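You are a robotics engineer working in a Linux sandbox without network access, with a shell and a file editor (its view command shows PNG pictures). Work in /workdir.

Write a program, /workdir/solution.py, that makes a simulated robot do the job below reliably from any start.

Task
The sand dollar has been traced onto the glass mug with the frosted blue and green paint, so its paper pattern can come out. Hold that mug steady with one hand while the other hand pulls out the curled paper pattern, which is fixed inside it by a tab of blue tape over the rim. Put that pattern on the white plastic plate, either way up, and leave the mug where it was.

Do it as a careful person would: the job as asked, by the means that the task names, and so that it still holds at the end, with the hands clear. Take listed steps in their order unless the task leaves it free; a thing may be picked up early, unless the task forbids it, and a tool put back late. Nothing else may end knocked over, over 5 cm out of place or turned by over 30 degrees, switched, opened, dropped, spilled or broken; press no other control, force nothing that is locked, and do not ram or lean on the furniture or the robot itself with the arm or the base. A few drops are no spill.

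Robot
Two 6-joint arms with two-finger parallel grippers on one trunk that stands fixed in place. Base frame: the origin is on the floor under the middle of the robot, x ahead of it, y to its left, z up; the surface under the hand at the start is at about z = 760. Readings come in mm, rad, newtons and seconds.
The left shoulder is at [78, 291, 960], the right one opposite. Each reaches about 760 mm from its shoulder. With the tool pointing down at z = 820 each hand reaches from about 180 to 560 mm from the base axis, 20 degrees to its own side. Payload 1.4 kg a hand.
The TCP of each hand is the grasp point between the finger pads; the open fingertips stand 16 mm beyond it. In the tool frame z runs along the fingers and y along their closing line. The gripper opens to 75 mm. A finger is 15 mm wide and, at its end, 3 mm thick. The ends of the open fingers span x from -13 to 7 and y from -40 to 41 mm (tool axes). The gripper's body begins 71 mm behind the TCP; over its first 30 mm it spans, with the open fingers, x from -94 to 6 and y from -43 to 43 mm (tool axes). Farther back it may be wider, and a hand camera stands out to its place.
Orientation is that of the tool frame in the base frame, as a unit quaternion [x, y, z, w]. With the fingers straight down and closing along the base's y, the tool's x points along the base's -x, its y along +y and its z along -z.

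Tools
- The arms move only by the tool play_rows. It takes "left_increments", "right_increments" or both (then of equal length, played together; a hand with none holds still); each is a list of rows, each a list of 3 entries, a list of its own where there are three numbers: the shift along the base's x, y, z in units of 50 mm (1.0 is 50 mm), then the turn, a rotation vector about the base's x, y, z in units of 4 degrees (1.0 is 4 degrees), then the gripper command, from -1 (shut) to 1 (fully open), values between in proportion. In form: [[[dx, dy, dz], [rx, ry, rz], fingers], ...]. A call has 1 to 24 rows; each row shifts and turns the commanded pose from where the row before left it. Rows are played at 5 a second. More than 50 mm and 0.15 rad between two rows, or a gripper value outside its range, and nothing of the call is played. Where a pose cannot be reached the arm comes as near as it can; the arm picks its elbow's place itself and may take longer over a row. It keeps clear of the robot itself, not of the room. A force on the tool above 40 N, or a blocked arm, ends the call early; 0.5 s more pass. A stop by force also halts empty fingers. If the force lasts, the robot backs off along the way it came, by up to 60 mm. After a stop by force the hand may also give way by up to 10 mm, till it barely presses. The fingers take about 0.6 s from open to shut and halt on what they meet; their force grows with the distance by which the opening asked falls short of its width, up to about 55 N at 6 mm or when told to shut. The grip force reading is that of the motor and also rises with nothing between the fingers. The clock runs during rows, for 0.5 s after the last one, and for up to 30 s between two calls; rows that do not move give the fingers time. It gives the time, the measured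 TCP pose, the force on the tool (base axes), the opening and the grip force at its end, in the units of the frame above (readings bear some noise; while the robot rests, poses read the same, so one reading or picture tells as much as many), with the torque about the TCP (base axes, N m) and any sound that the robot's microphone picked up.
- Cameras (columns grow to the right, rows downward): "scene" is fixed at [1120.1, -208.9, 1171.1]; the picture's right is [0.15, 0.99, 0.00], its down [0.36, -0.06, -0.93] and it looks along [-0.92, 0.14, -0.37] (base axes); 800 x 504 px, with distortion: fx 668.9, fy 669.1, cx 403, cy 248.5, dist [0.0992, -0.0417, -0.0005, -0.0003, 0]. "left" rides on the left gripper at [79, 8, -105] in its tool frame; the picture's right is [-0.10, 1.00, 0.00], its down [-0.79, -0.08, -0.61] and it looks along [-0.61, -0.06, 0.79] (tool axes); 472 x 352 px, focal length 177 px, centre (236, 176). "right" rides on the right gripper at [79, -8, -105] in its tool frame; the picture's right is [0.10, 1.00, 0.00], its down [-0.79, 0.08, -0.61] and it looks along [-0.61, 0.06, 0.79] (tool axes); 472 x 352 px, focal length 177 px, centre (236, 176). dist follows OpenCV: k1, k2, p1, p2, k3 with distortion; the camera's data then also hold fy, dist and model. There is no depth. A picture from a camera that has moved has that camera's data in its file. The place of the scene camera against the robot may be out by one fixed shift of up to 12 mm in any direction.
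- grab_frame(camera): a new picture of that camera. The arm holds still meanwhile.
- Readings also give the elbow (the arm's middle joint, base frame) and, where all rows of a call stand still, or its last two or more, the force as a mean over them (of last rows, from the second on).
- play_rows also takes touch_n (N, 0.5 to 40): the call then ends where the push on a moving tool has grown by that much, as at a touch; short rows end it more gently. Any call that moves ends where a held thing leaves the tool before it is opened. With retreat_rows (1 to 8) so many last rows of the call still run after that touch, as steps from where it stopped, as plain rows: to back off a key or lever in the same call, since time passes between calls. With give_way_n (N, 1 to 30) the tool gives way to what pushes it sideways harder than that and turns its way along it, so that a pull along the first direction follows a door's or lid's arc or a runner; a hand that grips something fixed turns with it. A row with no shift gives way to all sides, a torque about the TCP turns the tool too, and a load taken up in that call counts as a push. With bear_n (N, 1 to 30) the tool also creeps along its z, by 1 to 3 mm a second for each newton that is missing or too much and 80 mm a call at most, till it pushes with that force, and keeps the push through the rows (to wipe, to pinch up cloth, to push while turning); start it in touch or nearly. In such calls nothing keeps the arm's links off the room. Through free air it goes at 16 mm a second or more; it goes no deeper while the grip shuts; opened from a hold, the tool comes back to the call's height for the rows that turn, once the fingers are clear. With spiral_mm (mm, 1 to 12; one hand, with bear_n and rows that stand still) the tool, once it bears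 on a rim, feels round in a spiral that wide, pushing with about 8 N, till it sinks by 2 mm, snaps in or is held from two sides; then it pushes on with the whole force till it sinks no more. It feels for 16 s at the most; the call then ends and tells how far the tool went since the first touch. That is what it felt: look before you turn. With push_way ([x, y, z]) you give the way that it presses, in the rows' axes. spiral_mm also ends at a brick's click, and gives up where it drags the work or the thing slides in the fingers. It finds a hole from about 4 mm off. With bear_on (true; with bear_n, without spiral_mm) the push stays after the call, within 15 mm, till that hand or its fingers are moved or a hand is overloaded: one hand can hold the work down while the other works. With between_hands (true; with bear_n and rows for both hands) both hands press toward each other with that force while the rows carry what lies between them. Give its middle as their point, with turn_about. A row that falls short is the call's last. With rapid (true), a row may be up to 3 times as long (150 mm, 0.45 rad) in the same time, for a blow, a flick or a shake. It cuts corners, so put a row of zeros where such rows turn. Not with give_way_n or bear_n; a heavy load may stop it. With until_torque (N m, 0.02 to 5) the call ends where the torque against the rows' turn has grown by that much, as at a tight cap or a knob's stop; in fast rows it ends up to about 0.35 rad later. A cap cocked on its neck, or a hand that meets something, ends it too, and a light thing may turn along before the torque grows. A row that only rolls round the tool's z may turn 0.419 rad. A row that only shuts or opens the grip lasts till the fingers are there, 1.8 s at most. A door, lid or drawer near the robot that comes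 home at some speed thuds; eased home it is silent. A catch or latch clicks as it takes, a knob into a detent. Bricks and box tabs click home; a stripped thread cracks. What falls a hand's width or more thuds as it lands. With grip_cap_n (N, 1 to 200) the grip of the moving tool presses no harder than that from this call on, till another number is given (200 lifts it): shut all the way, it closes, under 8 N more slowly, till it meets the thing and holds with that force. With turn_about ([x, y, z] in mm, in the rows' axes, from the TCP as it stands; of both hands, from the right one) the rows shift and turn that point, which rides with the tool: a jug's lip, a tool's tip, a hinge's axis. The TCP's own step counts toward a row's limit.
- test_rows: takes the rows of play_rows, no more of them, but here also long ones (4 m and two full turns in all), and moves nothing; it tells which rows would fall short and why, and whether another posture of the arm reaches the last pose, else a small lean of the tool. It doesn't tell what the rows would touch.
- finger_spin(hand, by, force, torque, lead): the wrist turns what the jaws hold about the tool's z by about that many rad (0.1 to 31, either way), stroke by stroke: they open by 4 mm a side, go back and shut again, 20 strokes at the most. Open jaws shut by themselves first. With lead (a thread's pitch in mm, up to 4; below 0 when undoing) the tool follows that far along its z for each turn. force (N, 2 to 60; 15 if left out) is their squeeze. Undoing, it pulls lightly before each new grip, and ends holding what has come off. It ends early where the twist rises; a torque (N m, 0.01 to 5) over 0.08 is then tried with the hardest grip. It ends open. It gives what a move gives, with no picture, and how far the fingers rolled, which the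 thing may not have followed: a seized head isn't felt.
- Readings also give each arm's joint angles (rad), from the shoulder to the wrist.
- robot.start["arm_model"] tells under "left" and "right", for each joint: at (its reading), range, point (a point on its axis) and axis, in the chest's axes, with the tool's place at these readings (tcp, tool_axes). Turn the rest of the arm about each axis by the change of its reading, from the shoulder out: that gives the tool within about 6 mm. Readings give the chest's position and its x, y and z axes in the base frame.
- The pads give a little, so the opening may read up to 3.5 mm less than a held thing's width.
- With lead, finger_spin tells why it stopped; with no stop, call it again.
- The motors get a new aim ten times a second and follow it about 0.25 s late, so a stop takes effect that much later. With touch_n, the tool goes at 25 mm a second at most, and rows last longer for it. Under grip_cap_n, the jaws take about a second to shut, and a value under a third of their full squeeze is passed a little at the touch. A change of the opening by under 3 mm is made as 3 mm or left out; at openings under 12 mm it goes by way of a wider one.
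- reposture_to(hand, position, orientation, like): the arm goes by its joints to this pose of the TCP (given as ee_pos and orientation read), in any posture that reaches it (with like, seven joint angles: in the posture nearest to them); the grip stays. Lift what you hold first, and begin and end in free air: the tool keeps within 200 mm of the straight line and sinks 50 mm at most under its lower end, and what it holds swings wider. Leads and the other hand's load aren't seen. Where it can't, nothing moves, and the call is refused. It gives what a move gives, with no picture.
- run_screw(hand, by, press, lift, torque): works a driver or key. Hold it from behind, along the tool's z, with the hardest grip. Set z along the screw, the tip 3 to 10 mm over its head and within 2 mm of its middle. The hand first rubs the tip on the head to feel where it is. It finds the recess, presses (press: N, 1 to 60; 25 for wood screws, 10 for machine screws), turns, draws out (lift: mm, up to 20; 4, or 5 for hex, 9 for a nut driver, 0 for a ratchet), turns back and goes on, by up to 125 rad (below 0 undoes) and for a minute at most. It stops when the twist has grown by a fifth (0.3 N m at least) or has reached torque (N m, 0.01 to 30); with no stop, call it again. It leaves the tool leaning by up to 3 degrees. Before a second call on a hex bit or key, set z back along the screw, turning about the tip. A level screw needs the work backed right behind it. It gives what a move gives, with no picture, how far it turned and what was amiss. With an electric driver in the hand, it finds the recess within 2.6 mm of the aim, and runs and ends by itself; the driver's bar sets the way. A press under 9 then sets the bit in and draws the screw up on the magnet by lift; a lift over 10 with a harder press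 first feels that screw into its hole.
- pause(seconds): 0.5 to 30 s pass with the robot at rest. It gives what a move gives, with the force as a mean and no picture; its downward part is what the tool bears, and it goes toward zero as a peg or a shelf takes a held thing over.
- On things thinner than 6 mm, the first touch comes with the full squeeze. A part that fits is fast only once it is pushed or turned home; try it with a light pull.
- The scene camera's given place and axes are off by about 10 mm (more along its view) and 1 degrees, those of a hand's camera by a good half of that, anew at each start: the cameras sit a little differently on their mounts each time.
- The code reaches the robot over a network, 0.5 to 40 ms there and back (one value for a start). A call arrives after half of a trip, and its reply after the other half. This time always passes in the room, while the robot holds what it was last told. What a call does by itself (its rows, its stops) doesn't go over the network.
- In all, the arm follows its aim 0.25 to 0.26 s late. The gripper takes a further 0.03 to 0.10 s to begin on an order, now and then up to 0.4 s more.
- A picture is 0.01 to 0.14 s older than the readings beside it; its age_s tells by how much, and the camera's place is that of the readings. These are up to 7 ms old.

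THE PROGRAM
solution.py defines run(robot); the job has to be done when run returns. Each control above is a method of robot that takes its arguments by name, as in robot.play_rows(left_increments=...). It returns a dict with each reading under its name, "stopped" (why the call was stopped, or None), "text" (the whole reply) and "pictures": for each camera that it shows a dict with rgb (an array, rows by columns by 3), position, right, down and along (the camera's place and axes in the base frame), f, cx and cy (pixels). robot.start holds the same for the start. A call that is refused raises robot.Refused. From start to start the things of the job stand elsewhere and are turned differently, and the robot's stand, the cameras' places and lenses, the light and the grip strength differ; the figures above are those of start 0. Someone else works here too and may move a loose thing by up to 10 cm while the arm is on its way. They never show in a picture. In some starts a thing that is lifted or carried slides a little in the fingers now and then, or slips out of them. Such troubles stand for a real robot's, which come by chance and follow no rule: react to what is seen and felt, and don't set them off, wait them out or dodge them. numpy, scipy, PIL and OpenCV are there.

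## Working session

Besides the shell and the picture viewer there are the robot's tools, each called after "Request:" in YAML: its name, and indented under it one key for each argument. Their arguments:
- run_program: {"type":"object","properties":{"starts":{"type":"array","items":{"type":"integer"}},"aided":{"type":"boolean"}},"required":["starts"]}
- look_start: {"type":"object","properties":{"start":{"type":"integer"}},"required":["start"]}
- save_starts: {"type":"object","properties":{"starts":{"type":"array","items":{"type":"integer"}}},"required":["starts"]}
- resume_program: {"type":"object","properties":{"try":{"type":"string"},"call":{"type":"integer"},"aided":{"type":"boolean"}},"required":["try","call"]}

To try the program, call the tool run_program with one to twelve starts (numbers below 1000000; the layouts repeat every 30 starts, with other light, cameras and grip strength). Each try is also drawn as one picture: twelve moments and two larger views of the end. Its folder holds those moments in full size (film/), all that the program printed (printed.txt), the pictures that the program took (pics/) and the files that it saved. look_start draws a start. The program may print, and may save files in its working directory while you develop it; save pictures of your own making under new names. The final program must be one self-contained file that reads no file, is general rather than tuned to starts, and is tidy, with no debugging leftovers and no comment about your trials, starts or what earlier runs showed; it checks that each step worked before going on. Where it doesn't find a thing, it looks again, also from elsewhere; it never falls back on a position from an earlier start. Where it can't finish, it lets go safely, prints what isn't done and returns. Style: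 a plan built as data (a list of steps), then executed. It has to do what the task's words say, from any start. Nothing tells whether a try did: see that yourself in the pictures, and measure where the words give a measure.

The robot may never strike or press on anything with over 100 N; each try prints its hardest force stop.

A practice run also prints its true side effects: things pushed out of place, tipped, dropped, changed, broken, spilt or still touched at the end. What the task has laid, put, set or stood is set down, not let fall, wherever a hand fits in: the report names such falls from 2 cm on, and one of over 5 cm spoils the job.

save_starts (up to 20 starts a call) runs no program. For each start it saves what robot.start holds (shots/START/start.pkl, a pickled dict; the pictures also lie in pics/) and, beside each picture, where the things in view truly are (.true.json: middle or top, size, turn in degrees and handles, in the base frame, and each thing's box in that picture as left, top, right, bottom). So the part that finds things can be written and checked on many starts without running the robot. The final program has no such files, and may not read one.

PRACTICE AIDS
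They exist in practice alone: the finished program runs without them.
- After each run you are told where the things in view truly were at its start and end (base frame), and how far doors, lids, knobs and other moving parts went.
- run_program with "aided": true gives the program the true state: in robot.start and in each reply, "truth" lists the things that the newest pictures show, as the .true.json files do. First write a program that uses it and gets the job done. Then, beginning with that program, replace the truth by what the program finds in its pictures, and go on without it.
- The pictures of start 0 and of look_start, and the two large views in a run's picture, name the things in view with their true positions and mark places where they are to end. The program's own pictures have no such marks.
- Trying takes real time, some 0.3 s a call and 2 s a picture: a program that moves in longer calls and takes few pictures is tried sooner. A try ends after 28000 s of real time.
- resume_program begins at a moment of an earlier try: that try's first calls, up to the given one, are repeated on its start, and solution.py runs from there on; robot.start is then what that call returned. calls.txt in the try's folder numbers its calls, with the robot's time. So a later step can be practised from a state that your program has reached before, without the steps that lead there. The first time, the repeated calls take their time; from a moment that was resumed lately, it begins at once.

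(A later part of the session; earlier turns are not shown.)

Request:
run_program:
  starts: [14,28,16,4]
  aided: true

```text
start 14: the program ran to its end; ended at 365 s after 349 calls; force stops 0; side effects: none; picture: runs/011_start14/film.png
truly, at the start (base frame, mm): painted glass mug middle [353.0, 39.0, 807.0], turned -47.0 degrees; taped pattern middle [348.0, -14.0, 822.0], turned -47.0 degrees; plastic plate middle [407.0, -233.0, 769.0], turned -4.0 degrees; blank glass mug middle [613.0, 631.0, 807.0], turned 70.0 degrees; masking tape roll middle [691.0, 259.0, 772.0], turned -65.0 degrees
truly, at the end (base frame, mm): painted glass mug middle [379.0, 31.0, 807.0], turned -33.0 degrees; taped pattern middle [387.0, -22.0, 822.0], turned -33.0 degrees; plastic plate middle [407.0, -233.0, 769.0], turned -4.0 degrees; soft-grip round brush middle [749.0, -48.0, 764.0], turned 22.0 degrees; soft-grip flat brush middle [750.0, -35.0, 765.0], turned 18.0 degrees; upturned paint cap middle [745.0, 71.0, 768.0], turned -70.0 degrees; paper towel middle [762.0, -67.0, 761.0], its own corners [[631.0, -39.0, 761.0], [687.0, -178.0, 761.0], [893.0, -95.0, 761.0], [838.0, 43.0, 761.0]], 100% lying open; blue-stained cup middle [763.0, -177.0, 820.0], turned -90.0 degrees; masking tape roll middle [691.0, 259.0, 772.0], turned -65.0 degrees; primer cap middle [758.0, 221.0, 841.0], turned -6.0 degrees; primer bottle middle [758.0, 221.0, 803.0], turned -6.0 degrees; detail brush middle [827.0, -132.0, 764.0], turned 93.0 degrees; blank glass mug middle [613.0, 631.0, 807.0], turned 70.0 degrees; grey bottle flip lid middle [873.0, 14.0, 867.0], turned to -0.0 degrees (shut 0.0, open 150.0); bottle cap middle [874.0, 14.0, 854.0],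 turned -106.0 degrees
truly, parts that move: grey bottle flip lid turns from 0 (shut) to 150 (open) degrees: -0 at the start, -0 to -0 on the way, -0 at the end
RES left lean 0 off -5 angle 115 way -1 turn -1 shift 1 tilt 0 w 5.0
RES left lean 0 off 0 angle 185 way 1 turn 1 shift 0 tilt 1 w 5.0
RES left lean 0 off 5 angle 195 way 1 turn -5 shift 4 tilt 1 w 4.8
RES left lean 22 off 0 angle 185 way 1 turn 5 shift 4 tilt 0 w 4.0
RES left lean 22 off 5 angle 160 way 1 turn -3 shift 2 tilt 0 w 4.0
RES left lean 22 off 10 angle 110 way 1 turn -5 shift 2 tilt 1 w 4.8
RES left lean 38 off 0 angle 230 way 1 turn 1 shift 2 tilt 0 w 4.2
RES left lean 38 off 5 angle 170 way 1 turn 0 shift 1 tilt 0 w 4.8
RES left lean 38 off 10 angle 155 way 1 turn -7 shift 6 tilt 1 w 4.2
RES left lean 54 off 0 angle 215 way 1 turn 5 shift 6 tilt 0 w 5.0
RES left 54 5 the mug stands elsewhere now
RES left lean 54 off 10 angle 170 way 1 turn -6 shift 3 tilt 0 w 5.2
RES right lean 22 off 0 angle 150 way -1 turn -1 shift 2 tilt 1 w 4.0
RES right lean 22 off 5 angle 150 way -1 turn 4 shift 4 tilt 0 w 4.5
RES right lean 22 off 10 angle 115 way -1 turn 6 shift 3 tilt 1 w 4.5
RES right lean 38 off 0 angle 225 way 1 turn 5 shift 6 tilt 1 w 4.5
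RES right lean 38 off 5 angle 200 way 1 turn 1 shift 1 tilt 0 w 4.5
RES right lean 38 off 10 angle 130 way -1 turn 7 shift 5 tilt 1 w 4.8
RES right lean 54 off 0 angle 120 way -1 turn -3 shift 4 tilt 0 w 4.5
RES right lean 54 off 5 angle 130 way -1 turn 4 shift 4 tilt 0 w 5.0
RES right lean 54 off 10 angle 115 way -1 turn 6 shift 5 tilt 0 w 5.0

start 28: the program ran to its end; ended at 328 s after 312 calls; force stops 0; side effects: none; picture: runs/011_start28/film.png
truly, at the start (base frame, mm): painted glass mug middle [423.0, 49.0, 807.0], turned -78.0 degrees; taped pattern middle [391.0, 6.0, 822.0], turned -78.0 degrees; plastic plate middle [463.0, -300.0, 769.0], turned 24.0 degrees; blank glass mug middle [663.0, 681.0, 807.0], turned 70.0 degrees; mixing cup middle [670.0, -385.0, 780.0], turned -90.0 degrees; masking tape roll middle [741.0, 309.0, 772.0], turned -65.0 degrees
truly, at the end (base frame, mm): painted glass mug middle [414.0, 29.0, 807.0], turned -70.0 degrees; taped pattern middle [389.0, -18.0, 822.0], turned -70.0 degrees; plastic plate middle [463.0, -300.0, 769.0], turned 24.0 degrees; blue-stained cup middle [813.0, -127.0, 820.0], turned -90.0 degrees; soft-grip round brush middle [799.0, 2.0, 764.0], turned 22.0 degrees; soft-grip flat brush middle [800.0, 15.0, 765.0], turned 18.0 degrees; paper towel middle [812.0, -17.0, 761.0], its own corners [[681.0, 11.0, 761.0], [737.0, -128.0, 761.0], [943.0, -45.0, 761.0], [888.0, 93.0, 761.0]], 100% lying open; upturned paint cap middle [795.0, 121.0, 768.0], turned -70.0 degrees; detail brush middle [877.0, -82.0, 764.0], turned 93.0 degrees; mixing cup middle [670.0, -385.0, 780.0], turned -90.0 degrees; masking tape roll middle [741.0, 309.0, 772.0], turned -65.0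 degrees; primer cap middle [808.0, 271.0, 841.0], turned -6.0 degrees
truly, parts that move: grey bottle flip lid turns from 0 (shut) to 150 (open) degrees: -0 at the start, -0 to -0 on the way, -0 at the end
RES left lean 22 off 0 angle 230 way 1 turn -2 shift 1 tilt 1 w 3.7
RES left lean 22 off 5 angle 200 way 1 turn -4 shift 2 tilt 1 w 4.3
RES left lean 22 off 10 angle 190 way 1 turn -10 shift 7 tilt 1 w 4.3
RES left lean 38 off 0 angle 230 way 1 turn 0 shift 0 tilt 0 w 4.3
RES left lean 38 off 5 angle 110 way -1 turn 3 shift 2 tilt 0 w 4.7
RES left lean 38 off 10 angle 210 way 1 turn -6 shift 5 tilt 1 w 4.7
RES left lean 54 off 0 angle 105 way -1 turn 1 shift 0 tilt 0 w 5.3
RES left lean 54 off 5 angle 200 way 1 turn -1 shift 1 tilt 0 w 5.3
RES left lean 54 off 10 angle 225 way 1 turn -8 shift 5 tilt 3 w 5.0
RES right lean 22 off 0 angle 125 way -1 turn 0 shift 3 tilt 0 w 4.7
RES right lean 22 off 5 angle 140 way -1 turn 4 shift 1 tilt 2 w 4.0
RES right lean 22 off 10 angle 130 way -1 turn 10 shift 1 tilt 3 w 4.3
RES right lean 38 off 0 angle 135 way -1 turn -3 shift 6 tilt 0 w 4.3
RES right lean 38 off 5 angle 140 way -1 turn 3 shift 2 tilt 1 w 4.7
RES right lean 38 off 10 angle 135 way -1 turn 7 shift 6 tilt 1 w 4.7
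RES right lean 54 off 0 angle 170 way -1 turn -3 shift 3 tilt 0 w 5.9
RES right lean 54 off 5 angle 185 way -1 turn 2 shift 1 tilt 0 w 5.3
RES right lean 54 off 10 angle 180 way -1 turn 17 shift 9 tilt 0 w 5.3

start 16: the program ran to its end; ended at 324 s after 308 calls; force stops 0; side effects: none; picture: runs/011_start16/film.png
truly, at the start (base frame, mm): painted glass mug middle [443.0, 95.0, 807.0], turned -146.0 degrees; taped pattern middle [391.0, 109.0, 822.0], turned -146.0 degrees; plastic plate middle [387.0, -164.0, 769.0], turned 24.0 degrees
truly, at the end (base frame, mm): painted glass mug middle [427.0, 81.0, 807.0], turned -119.0 degrees; taped pattern middle [375.0, 70.0, 822.0], turned -119.0 degrees; plastic plate middle [387.0, -164.0, 769.0], turned 24.0 degrees; soft-grip round brush middle [749.0, 2.0, 764.0], turned 22.0 degrees; soft-grip flat brush middle [750.0, 15.0, 765.0], turned 18.0 degrees; paper towel middle [762.0, -17.0, 761.0], its own corners [[631.0, 11.0, 761.0], [687.0, -128.0, 761.0], [893.0, -45.0, 761.0], [838.0, 93.0, 761.0]], 100% lying open; blue-stained cup middle [763.0, -127.0, 820.0], turned -90.0 degrees; upturned paint cap middle [745.0, 121.0, 768.0], turned -70.0 degrees; detail brush middle [827.0, -82.0, 764.0], turned 93.0 degrees; primer cap middle [758.0, 271.0, 841.0], turned -6.0 degrees; masking tape roll middle [691.0, 309.0, 772.0], turned -65.0 degrees; primer bottle middle [758.0, 271.0, 803.0], turned -6.0 degrees; grey bottle flip lid middle [873.0, 64.0, 867.0], turned to -0.0 degrees (shut 0.0, open 150.0); bottle cap middle [874.0, 64.0, 854.0], turned -106.0 degrees; mixing cup middle [620.0, -385.0, 780.0], turned -90.0 degrees
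truly, parts that move: grey bottle flip lid turns from 0 (shut) to 150 (open) degrees: -0 at the start, -0 to -0 on the way, -0 at the end
RES left lean 22 off 0 angle 105 way -1 turn -3 shift 3 tilt 1 w 4.4
RES left lean 22 off 5 angle 150 way -1 turn 4 shift 3 tilt 1 w 4.2
RES left lean 22 off 10 angle 225 way 1 turn -9 shift 6 tilt 1 w 4.2
RES left lean 38 off 0 angle 115 way -1 turn -5 shift 6 tilt 2 w 4.6
RES left lean 38 off 5 angle 125 way -1 turn 0 shift 1 tilt 0 w 4.9
RES left lean 38 off 10 angle 110 way -1 turn 5 shift 4 tilt 1 w 4.9
RES left lean 54 off 0 angle 175 way -1 turn -2 shift 3 tilt 0 w 5.8
RES left lean 54 off 5 angle 135 way -1 turn -2 shift 4 tilt 1 w 6.0
RES left lean 54 off 10 angle 100 way -1 turn 7 shift 5 tilt 1 w 5.1
RES right lean 22 off 0 angle 155 way -1 turn -1 shift 2 tilt 1 w 4.4
RES right lean 22 off 5 angle 165 way -1 turn 5 shift 2 tilt 1 w 4.4
RES right lean 22 off 10 angle 175 way -1 turn 11 shift 8 tilt 1 w 4.1
RES right lean 38 off 0 angle 110 way -1 turn -1 shift 2 tilt 0 w 4.2
RES right lean 38 off 5 angle 170 way -1 turn 3 shift 1 tilt 1 w 4.1
RES right lean 38 off 10 angle 195 way -1 turn 11 shift 8 tilt 1 w 4.4
RES right lean 54 off 0 angle 195 way -1 turn -4 shift 4 tilt 0 w 4.8
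RES right lean 54 off 5 angle 170 way -1 turn 0 shift 1 tilt 0 w 4.9
RES right lean 54 off 10 angle 185 way -1 turn 8 shift 4 tilt 1 w 5.3

start 4: the program ran to its end; ended at 403 s after 363 calls; force stops 0; side effects: mug was pushed out of place; picture: runs/011_start4/film.png
truly, at the start (base frame, mm): painted glass mug middle [431.0, 29.0, 807.0], turned 35.0 degrees; taped pattern middle [483.0, 17.0, 822.0], turned 35.0 degrees; plastic plate middle [408.0, -276.0, 769.0], turned 106.0 degrees; mixing cup middle [620.0, -385.0, 780.0], turned -90.0 degrees
truly, at the end (base frame, mm): painted glass mug middle [395.0, 34.0, 807.0], turned -42.0 degrees; taped pattern middle [395.0, -19.0, 822.0], turned -42.0 degrees; plastic plate middle [408.0, -276.0, 769.0], turned 106.0 degrees; upturned paint cap middle [745.0, 121.0, 768.0], turned -70.0 degrees; soft-grip round brush middle [749.0, 2.0, 764.0], turned 22.0 degrees; soft-grip flat brush middle [750.0, 15.0, 765.0], turned 18.0 degrees
truly, parts that move: grey bottle flip lid turns from 0 (shut) to 150 (open) degrees: -0 at the start, -0 to -0 on the way, -0 at the end
RES left lean 0 off -5 angle 195 way -1 turn -6 shift 3 tilt 1 w 5.0
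RES left lean 0 off 0 angle 205 way 1 turn -2 shift 3 tilt 0 w 5.2
RES left lean 0 off 5 angle 185 way -1 turn 4 shift 4 tilt 2 w 5.0
RES left lean 22 off 0 angle 195 way -1 turn -4 shift 3 tilt 1 w 4.2
RES left lean 22 off 5 angle 155 way 1 turn -5 shift 2 tilt 1 w 3.6
RES left lean 22 off 10 angle 155 way 1 turn -9 shift 7 tilt 1 w 4.0
RES left lean 38 off 0 angle 220 way -1 turn -5 shift 5 tilt 1 w 4.6
RES left lean 38 off 5 angle 190 way 1 turn -5 shift 3 tilt 1 w 4.2
RES left lean 38 off 10 angle 215 way 1 turn -8 shift 5 tilt 1 w 4.4
RES left lean 54 off 0 angle 175 way 1 turn 1 shift 2 tilt 0 w 6.1
RES left lean 54 off 5 angle 115 way 1 turn -2 shift 2 tilt 1 w 5.2
RES left lean 54 off 10 angle 165 way 1 turn -8 shift 5 tilt 2 w 5.7
RES right lean 22 off 0 angle 210 way 1 turn -2 shift 1 tilt 2 w 3.8
RES right lean 22 off 5 angle 230 way 1 turn -6 shift 3 tilt 1 w 4.4
RES right lean 22 off 10 angle 230 way 1 turn -12 shift 5 tilt 3 w 4.4
RES right lean 38 off 0 angle 230 way 1 turn 0 shift 1 tilt 1 w 4.2
RES right lean 38 off 5 angle 125 way -1 turn 0 shift 1 tilt 1 w 4.6
RES right lean 38 off 10 angle 115 way -1 turn 7 shift 7 tilt 1 w 4.6
RES right lean 54 off 0 angle 185 way 1 turn -6 shift 4 tilt 2 w 5.5
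RES right 54 5 the mug stands elsewhere now
RES right lean 54 off 10 angle 230 way 1 turn -12 shift 8 tilt 2 w 6.1
```

```bash
cd /workdir; ls; ls src tmp runs; cat mk.sh; cat src/a_head.py src/b_vision.py
```

```text
mk.sh
pics
runs
shots
solution.py
src
start0
tmp
runs:
003_start0
004_start0
004_start1
004_start4
004_start6
005_start0
006_start7
007_start12
007_start15
007_start17
007_start19
007_start2
007_start20
007_start26
007_start8
008_start0
008_start14
008_start7
009_start0
009_start14
009_start7
010_start0
010_start1
010_start2
010_start3
010_start5
010_start8
011_start14
011_start16
011_start28
011_start4

src:
a_head.py
b_vision.py
c_arms.py
d_plan.py
e_robot.py
f_job.py
x_exp.py
y_exp.py
z_dev.py

tmp:
a.py
apex.pkl
b.py
c.py
cal.py
cal2.py
core.py
crop.py
d.py
det.py
e.py
f.py
g.py
h.py
i.py
j.py
k.py
kin.py
l.py
left_all.png
left_mean.png
lib.py
lib0.py
lib1.py
m.py
mean.png
mug0.png
mug18.png
mug27.png
mug9.png
n.py
o.py
p.py
plan.py
q.py
right_all.png
right_mean.png
sc0.png
sc12.png
sc18.png
sc24.png
sc6.png
truth.py
v.py
v0.png
v6.png
vis.py
z.png
z2.png
#!/bin/sh
cd /workdir
if [ "$1" = final ]; then cat src/[a-w]_*.py > solution.py; else cat src/[a-w]_*.py src/z_dev.py > solution.py; fi
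python -c "import solution"
"""Pull the taped paper pattern out of the painted glass mug and lay it on the plate.

One hand pinches the mug's wall, the other pinches the tab of tape across the rim and draws the pattern up.
All places come from the hand cameras. Lengths are in mm and angles in rad, in the base frame unless named otherwise.
"""
import itertools
import math
from collections import namedtuple

import cv2
import numpy as np
from scipy.ndimage import map_coordinates
from scipy.optimize import least_squares
from scipy.spatial.transform import Rotation, Slerp

UP = np.array([0.0, 0.0, 1.0])
SIDE = {'left': 1.0, 'right': -1.0}
OTHER = {'left': 'right', 'right': 'left'}

# The things' own measures.
TABLE_Z = 760.0
RIM_R, RIM_Z = 54.5, 853.0
TAB_R, TAB_THICKNESS = 56.3, 10.6
HANDLE_FROM_TAB = math.radians(-96.5)
PLATE_R, PLATE_RIM_Z, PLATE_FLOOR_Z = 104.0, 777.0, 764.0


def dot(a, b):
    return (a * b).sum(-1)


def unit(v):
    return v / np.linalg.norm(v, axis=-1, keepdims=True)


def turn(rotvec):
    return Rotation.from_rotvec(rotvec).as_matrix()


def turn_between(start, end):
    return Rotation.from_matrix(end @ start.T).as_rotvec()


def bearing(angle):
    return np.array([math.cos(angle), math.sin(angle), 0.0])


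def wrapped(angle):
    return (angle + math.pi) % (2 * math.pi) - math.pi


def apart(a, b):
    """The distance between two places as seen from above."""
    return float(np.linalg.norm((a - b)[:2]))


def tilt_to(normal):
    """The least turn that takes the vertical to a normal."""
    return turn(np.cross(UP, normal) / max(np.sinc(math.acos(min(normal[2], 1.0)) / math.pi), 1e-6))


def circle(centre, radius, normal=UP, count=72):
    t = np.arange(count) * 2 * math.pi / count
    return centre + radius * np.c_[np.cos(t), np.sin(t), 0 * t] @ tilt_to(normal).T


# ------------------------------------------------------------------ seeing

# A finger's outline as its camera sees it, in the tool frame, with y counted from the pad.
FINGER_OUTER = np.array([[6, 2.59, 14], [6, 3.17, 11], [6, 3.88, 7], [6, 4.61, 3], [6, 5.33, -1], [6, 6.22, -6],
                         [6, 7.53, -12], [6, 10.83, -20], [6, 14.21, -28], [6, 17.6, -36], [6, 20.98, -44]])
FINGER_INNER = np.array([[-4.84, 0, 15], [-8.13, 0, 12], [-11.65, 0, 8], [-16.01, 0, 3], [-21.12, 0.19, -3],
                         [-27.0, 0.5, -10], [-33.68, 0.88, -18], [-40.49, 1.28, -26]])
FINGER_TIP = np.array([[5.5, 1.5, 16], [4, 2, 8]])

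Ring = namedtuple('Ring', 'centre normal support')
Mug = namedtuple('Mug', 'centre normal tab')


def nominal_mount(hand):
    """The hand camera's place and axes in the tool frame, as built."""
    s = SIDE[hand]
    axes = np.array([[-0.0975 * s, 0.9952, 0], [-0.7868, -0.0769 * s, -0.6123], [-0.6094, -0.06 * s, 0.7906]]).T
    return np.array([79.0, 8 * s, -105.0]), Rotation.from_matrix(axes).as_matrix()


def sample(image, uv, order=1):
    return map_coordinates(image, [uv[..., 1], uv[..., 0]], order=order, mode='nearest')


def blur(image, sigma):
    return cv2.GaussianBlur(image, (0, 0), sigma)


class View:
    """A hand camera's picture, with the camera's place and axes (columns: right, down, along) in some frame."""

    def __init__(self, picture, place, axes):
        self.rgb = picture['rgb'].astype(np.float32)
        self.grey = self.rgb.mean(2)
        self.place, self.axes = place, axes
        self.f, self.middle = picture['f'], np.array([picture['cx'], picture['cy']]) - 0.5
        self.free = np.ones(self.grey.shape, np.float32)
        red, green, blue = cv2.split(blur(self.rgb, 0.6))
        self.blue = (((blue - red) / (blue + red + 12) > 0.24) & (blue > 1.18 * green + 2)).astype(np.float32)

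    def project(self, points, shift=0.0, tilt=np.eye(3)):
        seen = (points - self.place - shift) @ tilt @ self.axes
        return seen[..., :2] / np.maximum(seen[..., 2:], 1.0) * self.f + self.middle

    def on_plane(self, uv, point, normal=UP):
        xy = (uv - self.middle) / self.f
        rays = np.concatenate([xy, np.ones_like(xy[..., :1])], -1) @ self.axes.T
        return self.place + rays * (((point - self.place) @ normal) / (rays @ normal))[..., None]

    def shows(self, uv):
        return map_coordinates(self.free, [uv[..., 1], uv[..., 0]], order=0, cval=0.0) > 0.5

    def scale_at(self, point):
        return self.f / np.linalg.norm(point - self.place)

    def dark_lines(self, scale):
        """How much darker than its surroundings each pixel of a line as thin as the rim is."""
        smooth, size = blur(self.grey, 0.7), int(6 * scale) * 2 + 3
        ground = cv2.morphologyEx(smooth, cv2.MORPH_CLOSE, cv2.getStructuringElement(cv2.MORPH_ELLIPSE, (size, size)))
        return (ground - smooth) / (ground + 25)

    def plan_view(self, image, low, high, z, step):
        """An image redrawn from above on a level plane: the grid's places, its values, and where they are seen."""
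        x, y = np.meshgrid(np.arange(low[0], high[0], step), np.arange(low[1], high[1], step))
        places = np.stack([x, y, np.full_like(x, z)], -1)
        uv = self.project(places)
        return places, sample(image, uv), self.shows(uv).astype(np.float32)


def on_finger(points, side, width):
    return (points + [0, width / 2, 0]) * [1, side, 1]


def calibrate_mount(view, width):
    """The camera's true place and axes in the tool frame, from the fingers' outline, and the share of it that fits."""
    edges = [on_finger(part, side, width) for side in (-1, 1) for part in (FINGER_OUTER, FINGER_INNER)]
    tips = [on_finger(FINGER_TIP, side, width) for side in (-1, 1)]
    points = np.vstack(edges + [tip[:1] for tip in tips])
    outward = [unit(np.gradient(view.project(edge), axis=0))[:, ::-1] * [way, -way] for edge, way in zip(edges, (-1, 1, 1, -1))]
    outward = np.vstack(outward + [unit(-np.diff(view.project(tip), axis=0)) for tip in tips])
    level = np.log(blur(view.grey, 1.2) + 20)
    steps = np.arange(-18, 18.1, 1.3)
    shifts = np.stack(np.meshgrid(steps, steps, steps), -1).reshape(-1, 1, 3)
    uv = view.project(points, shifts)
    contrast = np.minimum(sample(level, uv + 2 * outward) - sample(level, uv - 1.5 * outward), 0.8).mean(1)
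    x = np.r_[shifts[contrast.argmax(), 0], 0, 0, 0]
    spread = np.array([5, 5, 6, 0.005, 0.005, 0.005])
    for reach in (3.5, 2.5, 2.0):
        lines = view.project(points, x[:3], turn(x[3:]))[:, None] + np.arange(-reach, reach, 0.1)[:, None] * outward[:, None]
        slope = np.gradient(sample(blur(view.grey, 0.6), lines, 3), 0.1, axis=1)
        found, strong = lines[np.arange(len(lines)), slope.argmax(1)], slope.max(1) > 8
        fit = least_squares(
            lambda v: np.r_[dot(view.project(points, v[:3], turn(v[3:])) - found, outward) * strong / 0.25, v / spread],
            x, loss='cauchy', f_scale=1.5, x_scale=spread)
        x = fit.x
    return view.place + x[:3], turn(x[3:]) @ view.axes, np.mean(strong & (np.abs(fit.fun[:len(points)]) < 2.5))


def clear_of_hand(view, width):
    """Where the hand's own fingers and body leave the picture free; the view is given in the tool frame."""
    covered = np.zeros(view.grey.shape, np.uint8)
    finger = np.vstack([FINGER_TIP[:1], FINGER_OUTER, [[6, 27, -70], [6, 0, -70], [-94, 0, -64]], FINGER_INNER[::-1]])
    for side in (-1, 1):
        cv2.fillPoly(covered, [np.round(view.project(on_finger(finger, side, width))).astype(np.int32)], 1)
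    half = max(width / 2 + 28, 45)
    body = np.array([[x, y, z] for x in (-94, 6) for y in (-half, half) for z in (-62, -130)], float)
    cv2.fillConvexPoly(covered, cv2.convexHull(np.round(view.project(body)).astype(np.int32)), 1)
    return 1.0 - cv2.dilate(covered, np.ones((5, 5), np.uint8)).astype(np.float32)


def ring_votes(places, seen, evidence, radii, step, most):
    """The likeliest middles (place, radius, score) of level rings, given the evidence for a ring's piece by direction."""
    angles = np.arange(40) * 2 * math.pi / 40
    pieces = [(evidence(math.cos(a), math.sin(a)) * seen).astype(np.float32) for a in angles]
    scores = np.zeros((len(radii),) + seen.shape, np.float32)
    for score, radius in zip(scores, radii):
        for angle, piece in zip(angles, pieces):
            move = np.array([[1, 0, -radius / step * math.cos(angle)], [0, 1, -radius / step * math.sin(angle)]])
            score += cv2.warpAffine(piece, move, seen.shape[::-1]) / len(angles)
    best, found = scores.max(0), []
    for _ in range(most):
        row, column = np.unravel_index(best.argmax(), best.shape)
        found.append((places[row, column], radii[scores[:, row, column].argmax()], float(best[row, column])))
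        cv2.circle(best, (int(column), int(row)), int(14 / step), -1.0, -1)
    return found


def fit_ring(view, centre, radius, normal, evidence, floor, reaches, slack, noise):
    """Fit a ring of known size to the strongest evidence along lines across it."""
    scale = max(view.scale_at(centre), 0.8)
    near_tape = cv2.dilate(view.blue, np.ones((5, 5), np.uint8))
    x = np.r_[centre, 0, 0]

    def drawn(v):
        return view.project(circle(v[:3], radius, turn([v[3], v[4], 0]) @ normal, 120))

    for reach in reaches:
        uv = drawn(x)
        across = unit(np.roll(uv, -1, 0) - np.roll(uv, 1, 0))[:, ::-1] * [1, -1]
        across *= np.sign(dot(across, uv - uv.mean(0)))[:, None]
        s = np.arange(-reach, reach, 0.1) * scale
        strength = evidence(uv[:, None] + s[:, None] * across[:, None], 0.1 * scale)
        best, peak = strength.argmax(1), strength.max(1)
        weight = np.maximum(strength - 0.6 * peak[:, None], 0) * (np.abs(s - s[best, None]) < 2.5 * scale)
        found = uv + across * (dot(weight, s) / (weight.sum(1) + 1e-9))[:, None]
        use = (peak > floor) & (best > 0) & (best < len(s) - 1) & view.shows(found) & (sample(near_tape, found) < 0.1)
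        fit = least_squares(lambda v: np.r_[dot(drawn(v) - found, across) * use / noise, v[3:] / slack, (v[:3] - centre) / 40],
                            x, loss='cauchy', f_scale=4 if reach > 4.5 else 1.5, x_scale=[1, 1, 1, 0.02, 0.02])
        x = fit.x
    return Ring(x[:3], turn([x[3], x[4], 0]) @ normal, float(np.mean(use & (np.abs(fit.fun[:120]) < 2.5))))


def fit_rim(view, centre, normal=UP, slack=0.06):
    scale = view.scale_at(centre)
    dark = blur(view.dark_lines(scale), max(0.5, 0.5 * scale))
    return fit_ring(view, centre, RIM_R, normal, lambda lines, _: sample(dark, lines, 3), 0.08, (6, 4, 3, 2.5), slack, 0.3)


def rims_in(view, low, high):
    """The rings of the mug's size and height that a picture shows within a rectangle of the table, the best first."""
    level = np.log(blur(view.grey, 0.5) + 20)
    places, flat, seen = view.plan_view(level, np.subtract(low, 70), np.add(high, 70), RIM_Z, 2.0)
    gy, gx = np.gradient(blur(flat, 1.3))
    (gxy, gxx), gyy = np.gradient(gx), np.gradient(gy, axis=0)

    def dark_line(c, s):
        across = gxx * c * c + 2 * gxy * c * s + gyy * s * s
        return np.clip(across - np.abs(gxx + gyy - across), 0, 0.015) / 0.015

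    rings = []
    for place, radius, _ in ring_votes(places, seen, dark_line, np.arange(46, 65, 2.0), 2.0, 4):
        ring = fit_rim(view, view.place + (place - view.place) * RIM_R / radius)
        if ring.support > 0.25 and ring.normal[2] > math.cos(0.2):
            rings.append(ring)
    return sorted(rings, key=lambda ring: -ring.support)


def tab_on(view, ring):
    """The bearing of the tab of blue tape on a rim, or None."""
    count = 720
    tape = blur(view.blue, 0.8) * view.free

    def tape_at(radius, height):
        return sample(tape, view.project(circle(ring.centre + height * ring.normal, radius, ring.normal, count)))

    cover = tape_at(55.5, 1.5) > 0.3
    beside = (tape_at(70, 10) + tape_at(45, 16)) / 2
    first = int(np.argmin(cover))
    change = np.diff(np.r_[np.roll(cover, -first), False].astype(int))
    tabs = []
    for a, b in zip(np.nonzero(change > 0)[0] + 1 + first, np.nonzero(change < 0)[0] + 1 + first):
        length = (b - a) * 2 * math.pi / count * TAB_R
        if 18 < length < 46:
            tabs.append((abs(length - 28) / 10 + beside[np.arange(a, b) % count].mean() * 3, (a + b - 1) * math.pi / count))
    return min(tabs)[1] if tabs else None


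def coolness(view):
    """How much bluer than the table each pixel is; the white plate is a little so, in light and shade alike."""
    level = np.log(blur(view.rgb, 1.0) + 10)
    tint = level[..., 2] - level[..., :2].mean(2)
    return np.clip(tint - np.median(tint[view.free > 0]), -0.05, 0.08)


def fit_plate(view, centre, normal=UP, slack=0.06):
    cool = blur(coolness(view), 0.8)
    return fit_ring(view, centre, PLATE_R, normal, lambda lines, step: -np.gradient(sample(cool, lines, 3), step, axis=1),
                    0.004, (8, 5, 3, 3), slack, 0.5)


def plates_in(view, low, high):
    """The discs of the plate's size that a picture shows within a rectangle of the table, the best first."""
    places, flat, seen = view.plan_view(coolness(view), np.subtract(low, 130), np.add(high, 130), PLATE_RIM_Z, 3.0)
    gy, gx = np.gradient(blur(flat, 1.5))

    def cool_inside(c, s):
        return np.clip(-(gx * c + gy * s) - np.abs(gy * c - gx * s), 0, 0.005) / 0.005

    rings = []
    for place, radius, _ in ring_votes(places, seen, cool_inside, np.arange(86, 128, 3.0), 3.0, 2):
        ring = fit_plate(view, view.place + (place - view.place) * PLATE_R / radius)
        if ring.support > 0.35 and ring.normal[2] > math.cos(0.2):
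            rings.append(ring)
    return sorted(rings, key=lambda ring: -ring.support)
```

```bash
cd /workdir; cat src/c_arms.py src/d_plan.py
```

```text
# ------------------------------------------------------------------ the arms' geometry

UPPER_ARM, FOREARM, FOREARM_SKEW = 264.0, math.hypot(245, 60), math.atan2(60, 245)
WRIST_LINK, TOOL_LENGTH, TOOL_OFFSET = 74.0, 166.3, 44.0
JOINT_LOW = np.array([-1.9, -0.9, 0.45, -1.45, -1.40, -1.97])
JOINT_HIGH = np.array([1.9, 1.9, 2.75, 1.44, 1.40, 1.97])
PARKED = {hand: np.array([0.6 * s, 0.05, 1.5, 1.35, 0.0, 0.0]) for hand, s in SIDE.items()}

# Balls (x, y, z, radius in the tool frame) that cover fingers, gripper, wrist and camera.
HAND_BALLS = np.array(
    [[x, s * y, z, r] for s in (-1, 1) for x, y, z, r in (
        (0, 14, 9, 8), (-7, 15, -10, 13), (-6, 21, -36, 15), (-30, 19, -34, 15),
        (-10, 27, -66, 20), (-44, 27, -66, 20), (-78, 27, -66, 20))]
    + [[-44, 0, z, 33] for z in (-100, -135, -170)]
    + [[-84, 0, -95, 20], [0, 0, -72, 14], [10, 0, -117, 11], [45, 0, -117, 11], [88, 0, -115, 23]], float)
BALL_RADII = np.r_[HAND_BALLS[:, 3], 42, 38, 48, 60, 40, 36, 36, 36, 36]


def base_of(hand):
    return np.array([60.0, 300.0 * SIDE[hand], 960.0])


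def joints_for(hand, p, R):
    """Joint angles (base yaw, shoulder, elbow, wrist pitch, wrist yaw, roll) for one tool pose or many."""
    wrist = p - TOOL_OFFSET * R[..., 0] - TOOL_LENGTH * R[..., 2] - base_of(hand)
    yaw = np.arctan2(wrist[..., 1], wrist[..., 0])
    out = np.stack([np.cos(yaw), np.sin(yaw), 0 * yaw], -1)
    z = R[..., 2]
    pitch = np.arctan2(dot(z, out), z[..., 2]) % (2 * math.pi)
    swing = np.arcsin(np.clip(dot(z, np.cross(UP, out)), -1, 1))
    rest = np.cos(pitch)[..., None] * out - np.sin(pitch)[..., None] * UP
    roll = np.arctan2(dot(np.cross(rest, R[..., 0]), z), dot(rest, R[..., 0]))
    r = dot(wrist, out) - WRIST_LINK * np.sin(pitch) - 20
    h = wrist[..., 2] - WRIST_LINK * np.cos(pitch)
    bend = np.arccos(np.clip((r * r + h * h - UPPER_ARM ** 2 - FOREARM ** 2) / (2 * UPPER_ARM * FOREARM), -1, 1))
    shoulder = np.arctan2(r, h) - np.arctan2(FOREARM * np.sin(bend), UPPER_ARM + FOREARM * np.cos(bend))
    elbow = bend + FOREARM_SKEW
    return np.stack([yaw, shoulder, elbow, pitch - shoulder - elbow, swing, roll], -1)


def joint_room(q):
    """How far the nearest joint stays from the limit that the plans keep to."""
    return np.minimum(q - JOINT_LOW, JOINT_HIGH - q).min(-1)


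def arm_at(hand, q):
    """The tool's place and axes, and the centres of the balls that cover the arm, for one row of joint angles or many."""
    yaw, shoulder, elbow, wrist_pitch, swing, roll = (q[..., k, None] for k in range(6))
    out = np.concatenate([np.cos(yaw), np.sin(yaw), 0 * yaw], -1)

    def pitched(angle):
        return np.sin(angle) * out + np.cos(angle) * UP

    pitch = shoulder + elbow + wrist_pitch
    at_shoulder = base_of(hand) + 20 * out
    at_elbow = at_shoulder + UPPER_ARM * pitched(shoulder)
    at_pitch = at_elbow + FOREARM * pitched(shoulder + elbow - FOREARM_SKEW)
    at_wrist = at_pitch + WRIST_LINK * pitched(pitch)
    rest = pitched(pitch + math.pi / 2)
    z = np.cos(swing) * pitched(pitch) + np.sin(swing) * np.cross(UP, out)
    x = np.cos(roll) * rest + np.sin(roll) * np.cross(z, rest)
    R = np.stack([x, np.cross(z, x), z], -1)
    p = at_wrist + TOOL_OFFSET * x + TOOL_LENGTH * z
    heel = at_elbow + 60 * pitched(shoulder + elbow - math.pi / 2)
    links = [at_wrist - 55 * rest, (at_wrist + at_pitch) / 2, at_pitch, at_elbow, (at_shoulder + at_elbow) / 2]
    links += [heel + t * (at_pitch - heel) for t in (0.2, 0.4, 0.6, 0.8)]
    hand_balls = p[..., None, :] + HAND_BALLS[:, :3] @ np.swapaxes(R, -1, -2)
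    return p, R, np.concatenate([hand_balls, np.stack(links, -2)], -2)


def arm_gap(a, b, radii=BALL_RADII):
    """The least gap between some balls and those of an arm."""
    squares = dot(a, a)[..., :, None] + dot(b, b)[..., None, :] - 2 * a @ np.swapaxes(b, -1, -2)
    return (np.sqrt(np.maximum(squares, 0)) - radii[:, None] - BALL_RADII).min((-1, -2))


def drum_gap(balls, centre, radius, top, radii=BALL_RADII):
    """The least gap between balls and an upright drum that stands on the table."""
    aside = np.linalg.norm(balls[..., :2] - centre[:2], axis=-1) - radius
    above = balls[..., 2] - top
    outside = np.hypot(np.maximum(aside, 0), np.maximum(above, 0)) + np.minimum(np.maximum(aside, above), 0)
    return (outside - radii).min(-1)


def mug_gap(balls, mug, radii=BALL_RADII):
    handle = mug.centre + 76 * bearing(mug.tab + HANDLE_FROM_TAB)
    return np.minimum(drum_gap(balls, mug.centre, 60, RIM_Z + 5, radii), drum_gap(balls, handle, 22, RIM_Z - 7, radii))


def plate_gap(balls, floor):
    """The least gap between an arm's balls and the plate's floor and brim."""
    aside = np.maximum(np.abs(np.linalg.norm(balls[..., :2] - floor[:2], axis=-1) - PLATE_R + 13) - 13, 0)
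    brim = np.hypot(aside, np.maximum(balls[..., 2] - PLATE_RIM_Z - 2, 0))
    return (np.minimum(brim, balls[..., 2] - floor[2]) - BALL_RADII).min(-1)


def table_gap(balls, radii=BALL_RADII):
    return (balls[..., 2] - radii).min(-1) - TABLE_Z


def trunk_gap(balls):
    """The least gap between the balls of hand and wrist and the bench that carries the arms."""
    count = len(HAND_BALLS) + 3
    beyond = np.maximum(np.abs(balls[..., :count, :] - [30, 0, 750]) - [125, 390, 250], 0)
    return (np.linalg.norm(beyond, axis=-1) - BALL_RADII[:count]).min(-1)


def find_route(start, goal, gaps, margins):
    """The corners of a short way through joint space along which each of the gaps keeps its margin, or None.

    Where start or goal lie closer to something than its margin, that much has to do."""
    needs = np.minimum(margins, gaps(np.array([start, goal])).min(0) - 3)

    def clear(a, b):
        return (gaps(np.linspace(a, b, 4 + int(np.abs(b - a).max() / 0.04))) >= needs).all()

    if clear(start, goal):
        return np.array([start, goal])
    random = np.random.default_rng(0)
    scatter = random.normal(size=(600, 6)) * random.uniform(0.05, 0.6, (600, 1))
    vias = np.clip(start + random.uniform(0, 1, (600, 1)) * (goal - start) + scatter, JOINT_LOW, JOINT_HIGH)
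    vias = vias[(gaps(vias) >= needs).all(1)]
    vias = vias[np.argsort(np.linalg.norm(vias - start, axis=1) + np.linalg.norm(vias - goal, axis=1))]
    from_start, to_goal = [], []
    for via in vias:
        first, second = clear(start, via), clear(via, goal)
        if first and second:
            return np.array([start, via, goal])
        from_start += [via] * int(first)
        to_goal += [via] * int(second)
    pairs = ((a, b) for a in from_start[:20] for b in to_goal[:20])
    return next((np.array([start, a, b, goal]) for a, b in pairs if clear(a, b)), None)


# ------------------------------------------------------------------ choosing the grips

TAB_DEPTH, HOLD_DEPTH = 11.0, 18.0
HOVER, PULL = 90.0, 100.0
LET_GO_OPENING = 26.0
FINGER_EDGE = np.array([[6, 0, 16], [-5, 0, 15.5], [-12, 0, 8], [-21, 0, -3], [-34, 0, -18], [6, 0, -40]], float)

# A grip on the rim gives the tool's place and axes in the mug's frame, whose x points from the rim's middle to the tab.
Grip = namedtuple('Grip', 'p R way_in depth strain')
Roles = namedtuple('Roles', 'cost holder hold puller pinch')
Laying = namedtuple('Laying', 'cost p R')
Fetch = namedtuple('Fetch', 'cost hand grip target')


def rim_grip(angle, way, lean, radius, depth, easy_lean):
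    """The grip whose jaws straddle the rim at an angle from the tab, leaning along the rim; angles in degrees."""
    outward = bearing(math.radians(angle))
    y = way * outward
    R = turn(-math.radians(lean) * y) @ np.c_[np.cross(y, -UP), y, -UP]
    edge = FINGER_EDGE @ R.T
    edge = np.concatenate([np.linspace(a, b, 20) for a, b in zip(edge, np.roll(edge, -1, 0))])
    height = 1 - depth - edge[:, 2].min()
    along = np.cross(UP, y)
    sunk = edge[edge[:, 2] + height <= 1] @ along
    strain = (max(lean - easy_lean, 0) / 22) ** 2 + (min(lean, 0) / 15) ** 2
    p = radius * outward + height * UP - along * (sunk.min() + sunk.max()) / 2
    return Grip(p, R, UP + along * np.clip((lean - 25) / 55, 0, 1), depth, strain)


def pattern_outline():
    """Points along the paper's edges and at the tab, in the mug's frame."""
    corners = np.array([[42, -11], [59, -53], [-3, -70], [-21, -28]], float)
    edges = np.concatenate([np.linspace(a, b, 3, endpoint=False) for a, b in zip(corners, np.roll(corners, -1, 0))])
    paper = [51 * bearing(math.radians(angle)) + height * UP for angle, height in edges]
    return np.array(paper + [[TAB_R, -13, 3], [TAB_R, 13, 3]])


def slanting_tool(heading, pitch, way, roll):
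    """Tool axes with one finger above the other; angles in degrees."""
    z = math.cos(math.radians(pitch)) * bearing(math.radians(heading)) - math.sin(math.radians(pitch)) * UP
    x = way * unit(np.cross(UP, z))
    return np.c_[x, np.cross(z, x), z] @ turn(math.radians(roll) * UP)


PINCHES = [rim_grip(0, way, lean, TAB_R, TAB_DEPTH, 12) for way in (-1, 1) for lean in range(-12, 55, 6)]
HOLDS = [rim_grip(angle, way, lean, RIM_R, HOLD_DEPTH, 22)
         for angle in range(95, 231, 15) for way in (-1, 1) for lean in range(-10, 63, 8)]
PATTERN = pattern_outline()
SLANTS = np.array([slanting_tool(*angles) for angles in itertools.product(
    range(-120, 121, 15), (28, 33, 39, 46, 54), (-1, 1), (-15, 0, 15))])


def mug_frame(mug):
    return tilt_to(mug.normal) @ turn(mug.tab * UP)


def grip_pose(mug, grip, rise=0.0):
    return mug.centre + mug_frame(mug) @ (grip.p + rise * grip.way_in), mug_frame(mug) @ grip.R


def grip_options(hand, mug, grips, pull=0.0):
    """For each grip: its strain, endless if it's out of reach on the way in or in a pull up, and the arm's balls there."""
    frame = mug_frame(mug)
    p = np.array([grip.p + np.r_[np.outer([0, HOVER / 2, HOVER], grip.way_in), np.outer([pull / 2, pull], UP)] for grip in grips])
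    q = joints_for(hand, mug.centre + p @ frame.T, frame @ np.array([grip.R for grip in grips])[:, None])
    balls = arm_at(hand, q)[2]
    room = joint_room(q).min(1)
    usable = (room > 0) & (trunk_gap(balls).min(1) > 15) & (table_gap(balls).min(1) > 25)
    return np.where(usable, np.array([grip.strain for grip in grips]) + np.maximum(0.1 - room, 0) * 8, np.inf), balls


def way_back(R):
    """The shift that draws slanting fingers out from under what they have laid down."""
    return -40 * unit(R[..., 2] * [1, 1, 0]) + 17 * UP


def choose_laying(hand, held, plate, mug):
    """The tool's pose, from the middle of the plate's floor, that sets the held pattern down flattest; or None."""
    floor = np.r_[plate[:2], PLATE_FLOOR_Z]
    off_centre = np.repeat([0.0, -18.0, 14.0], len(SLANTS))
    R = np.concatenate([SLANTS] * 3)
    points = held @ np.swapaxes(R, 1, 2)
    p = np.c_[-points[..., :2].mean(1), 3 - points[..., 2].min(1)] + off_centre[:, None] * unit(R[..., 2] * [1, 1, 0])
    way = np.stack([p, p + way_back(R) / 2, p + way_back(R), p + way_back(R) + 65 * UP, p + 85 * UP], 1)
    q = joints_for(hand, floor + way, R[:, None])
    room = joint_room(q).min(1)
    if not (room > 0).any():
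        return None
    off_centre, R, points, p, q, room = (values[room > 0] for values in (off_centre, R, points, p, q, room))
    balls = arm_at(hand, q)[2]
    other = arm_at(OTHER[hand], PARKED[OTHER[hand]])[2]
    clear = np.min([mug_gap(balls, mug), trunk_gap(balls), arm_gap(balls, other) - 10], (0, 2))
    lift = np.maximum(7 - plate_gap(balls, floor).min(1), 0)
    p[:, 2] += lift
    cost = (points[..., 2].mean(1) + p[:, 2] + lift / 2) / 4 + np.maximum(0.15 - room, 0) * 12 + np.maximum(45 - clear, 0) / 12
    cost += np.abs(off_centre) / 25 - 0.3 * R[:, 0, 2] + np.where((clear > 18) & (lift < 12), 0, np.inf)
    k = cost.argmin()
    return Laying(cost[k], p[k], R[k]) if np.isfinite(cost[k]) else None


def choose_roles(mug, plate):
    """Which hand holds, which pulls, and where each grips; None if the hands can't do it where the mug stands."""
    choices = []
    for puller in SIDE:
        holder = OTHER[puller]
        pinch_strain, pinch_balls = grip_options(puller, mug, PINCHES, PULL)
        hold_strain, hold_balls = grip_options(holder, mug, HOLDS)
        i, j = np.nonzero(np.isfinite(pinch_strain[:, None] + hold_strain))
        gap = arm_gap(pinch_balls[i], hold_balls[j, :1]).min(1)
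        cost = pinch_strain[i] + hold_strain[j] + (np.maximum(45 - gap, 0) / 15) ** 2 + np.where(gap < 18, np.inf, 0)
        if np.isfinite(cost).any():
            k = cost.argmin()
            pinch = PINCHES[i[k]]
            laying = choose_laying(puller, (PATTERN - pinch.p) @ pinch.R, plate, mug)
            if laying:
                choices.append(Roles(cost[k] + laying.cost / 2, holder, HOLDS[j[k]], puller, pinch))
    return min(choices, key=lambda roles: roles.cost, default=None)


def choose_fetch(mug, plate):
    """The least shift and turn that bring the mug within reach of both hands, and the grip to do it with; or None."""
    inward = unit(np.array([380.0, 40.0, mug.centre[2]]) - mug.centre)
    shifts = [np.zeros(3)] + [d * turn(a * UP) @ inward for d in (35, 70, 110, 160, 220, 290) for a in (-0.6, 0, 0.6)]
    moves = [(np.linalg.norm(shift) / 45 + abs(spin) / 30, shift, math.radians(spin))
             for shift in shifts for spin in (0, -20, 20, -40, 40, -65, 65, -90, 90, -120, 120)]
    here = {hand: grip_options(hand, mug, HOLDS)[0] for hand in SIDE}
    best = None
    for effort, shift, spin in sorted(moves, key=lambda move: move[0]):
        if best and effort + 6 > best.cost:
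            break
        from_plate = [apart(place, plate) for place in np.linspace(mug.centre, mug.centre + shift, 12)]
        if mug.centre[0] + shift[0] < min(345, mug.centre[0]) or min(from_plate) < min(200, from_plate[0]):
            continue
        target = Mug(mug.centre + shift, UP, mug.tab + spin)
        halfway = Mug(mug.centre + shift / 2, UP, mug.tab + spin / 2)
        carries = []
        for hand in SIDE:
            strain = np.max([here[hand], grip_options(hand, halfway, HOLDS)[0], grip_options(hand, target, HOLDS)[0]], 0)
            carries.append(Fetch(effort + strain.min(), hand, HOLDS[strain.argmin()], target))
        carry = min(carries, key=lambda fetch: fetch.cost)
        roles = np.isfinite(carry.cost) and choose_roles(target, plate)
        if roles and (best is None or carry.cost + roles.cost < best.cost):
            best = carry._replace(cost=carry.cost + roles.cost)
    return best


def lookout(hand, target, distance):
    """Joint angles from which a hand's camera has a place in the free part of its picture; or None."""
    heading = unit((target - base_of(hand)) * [1, 1, 0])
    across = np.cross(UP, heading)
    place, axes = nominal_mount(hand)
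    for lean in (0, 12, 24, 36, 48, -12, -24):
        R = turn(-math.radians(lean) * across) @ np.c_[-heading, across, -UP]
        p = target - R @ (place + distance * axes @ unit(np.array([0, -0.38, 1])))
        q = joints_for(hand, p, R)
        if joint_room(q) > 0.03 and trunk_gap(arm_at(hand, q)[2]) > 25 and p[2] > RIM_Z + 60:
            return q
    return None
```

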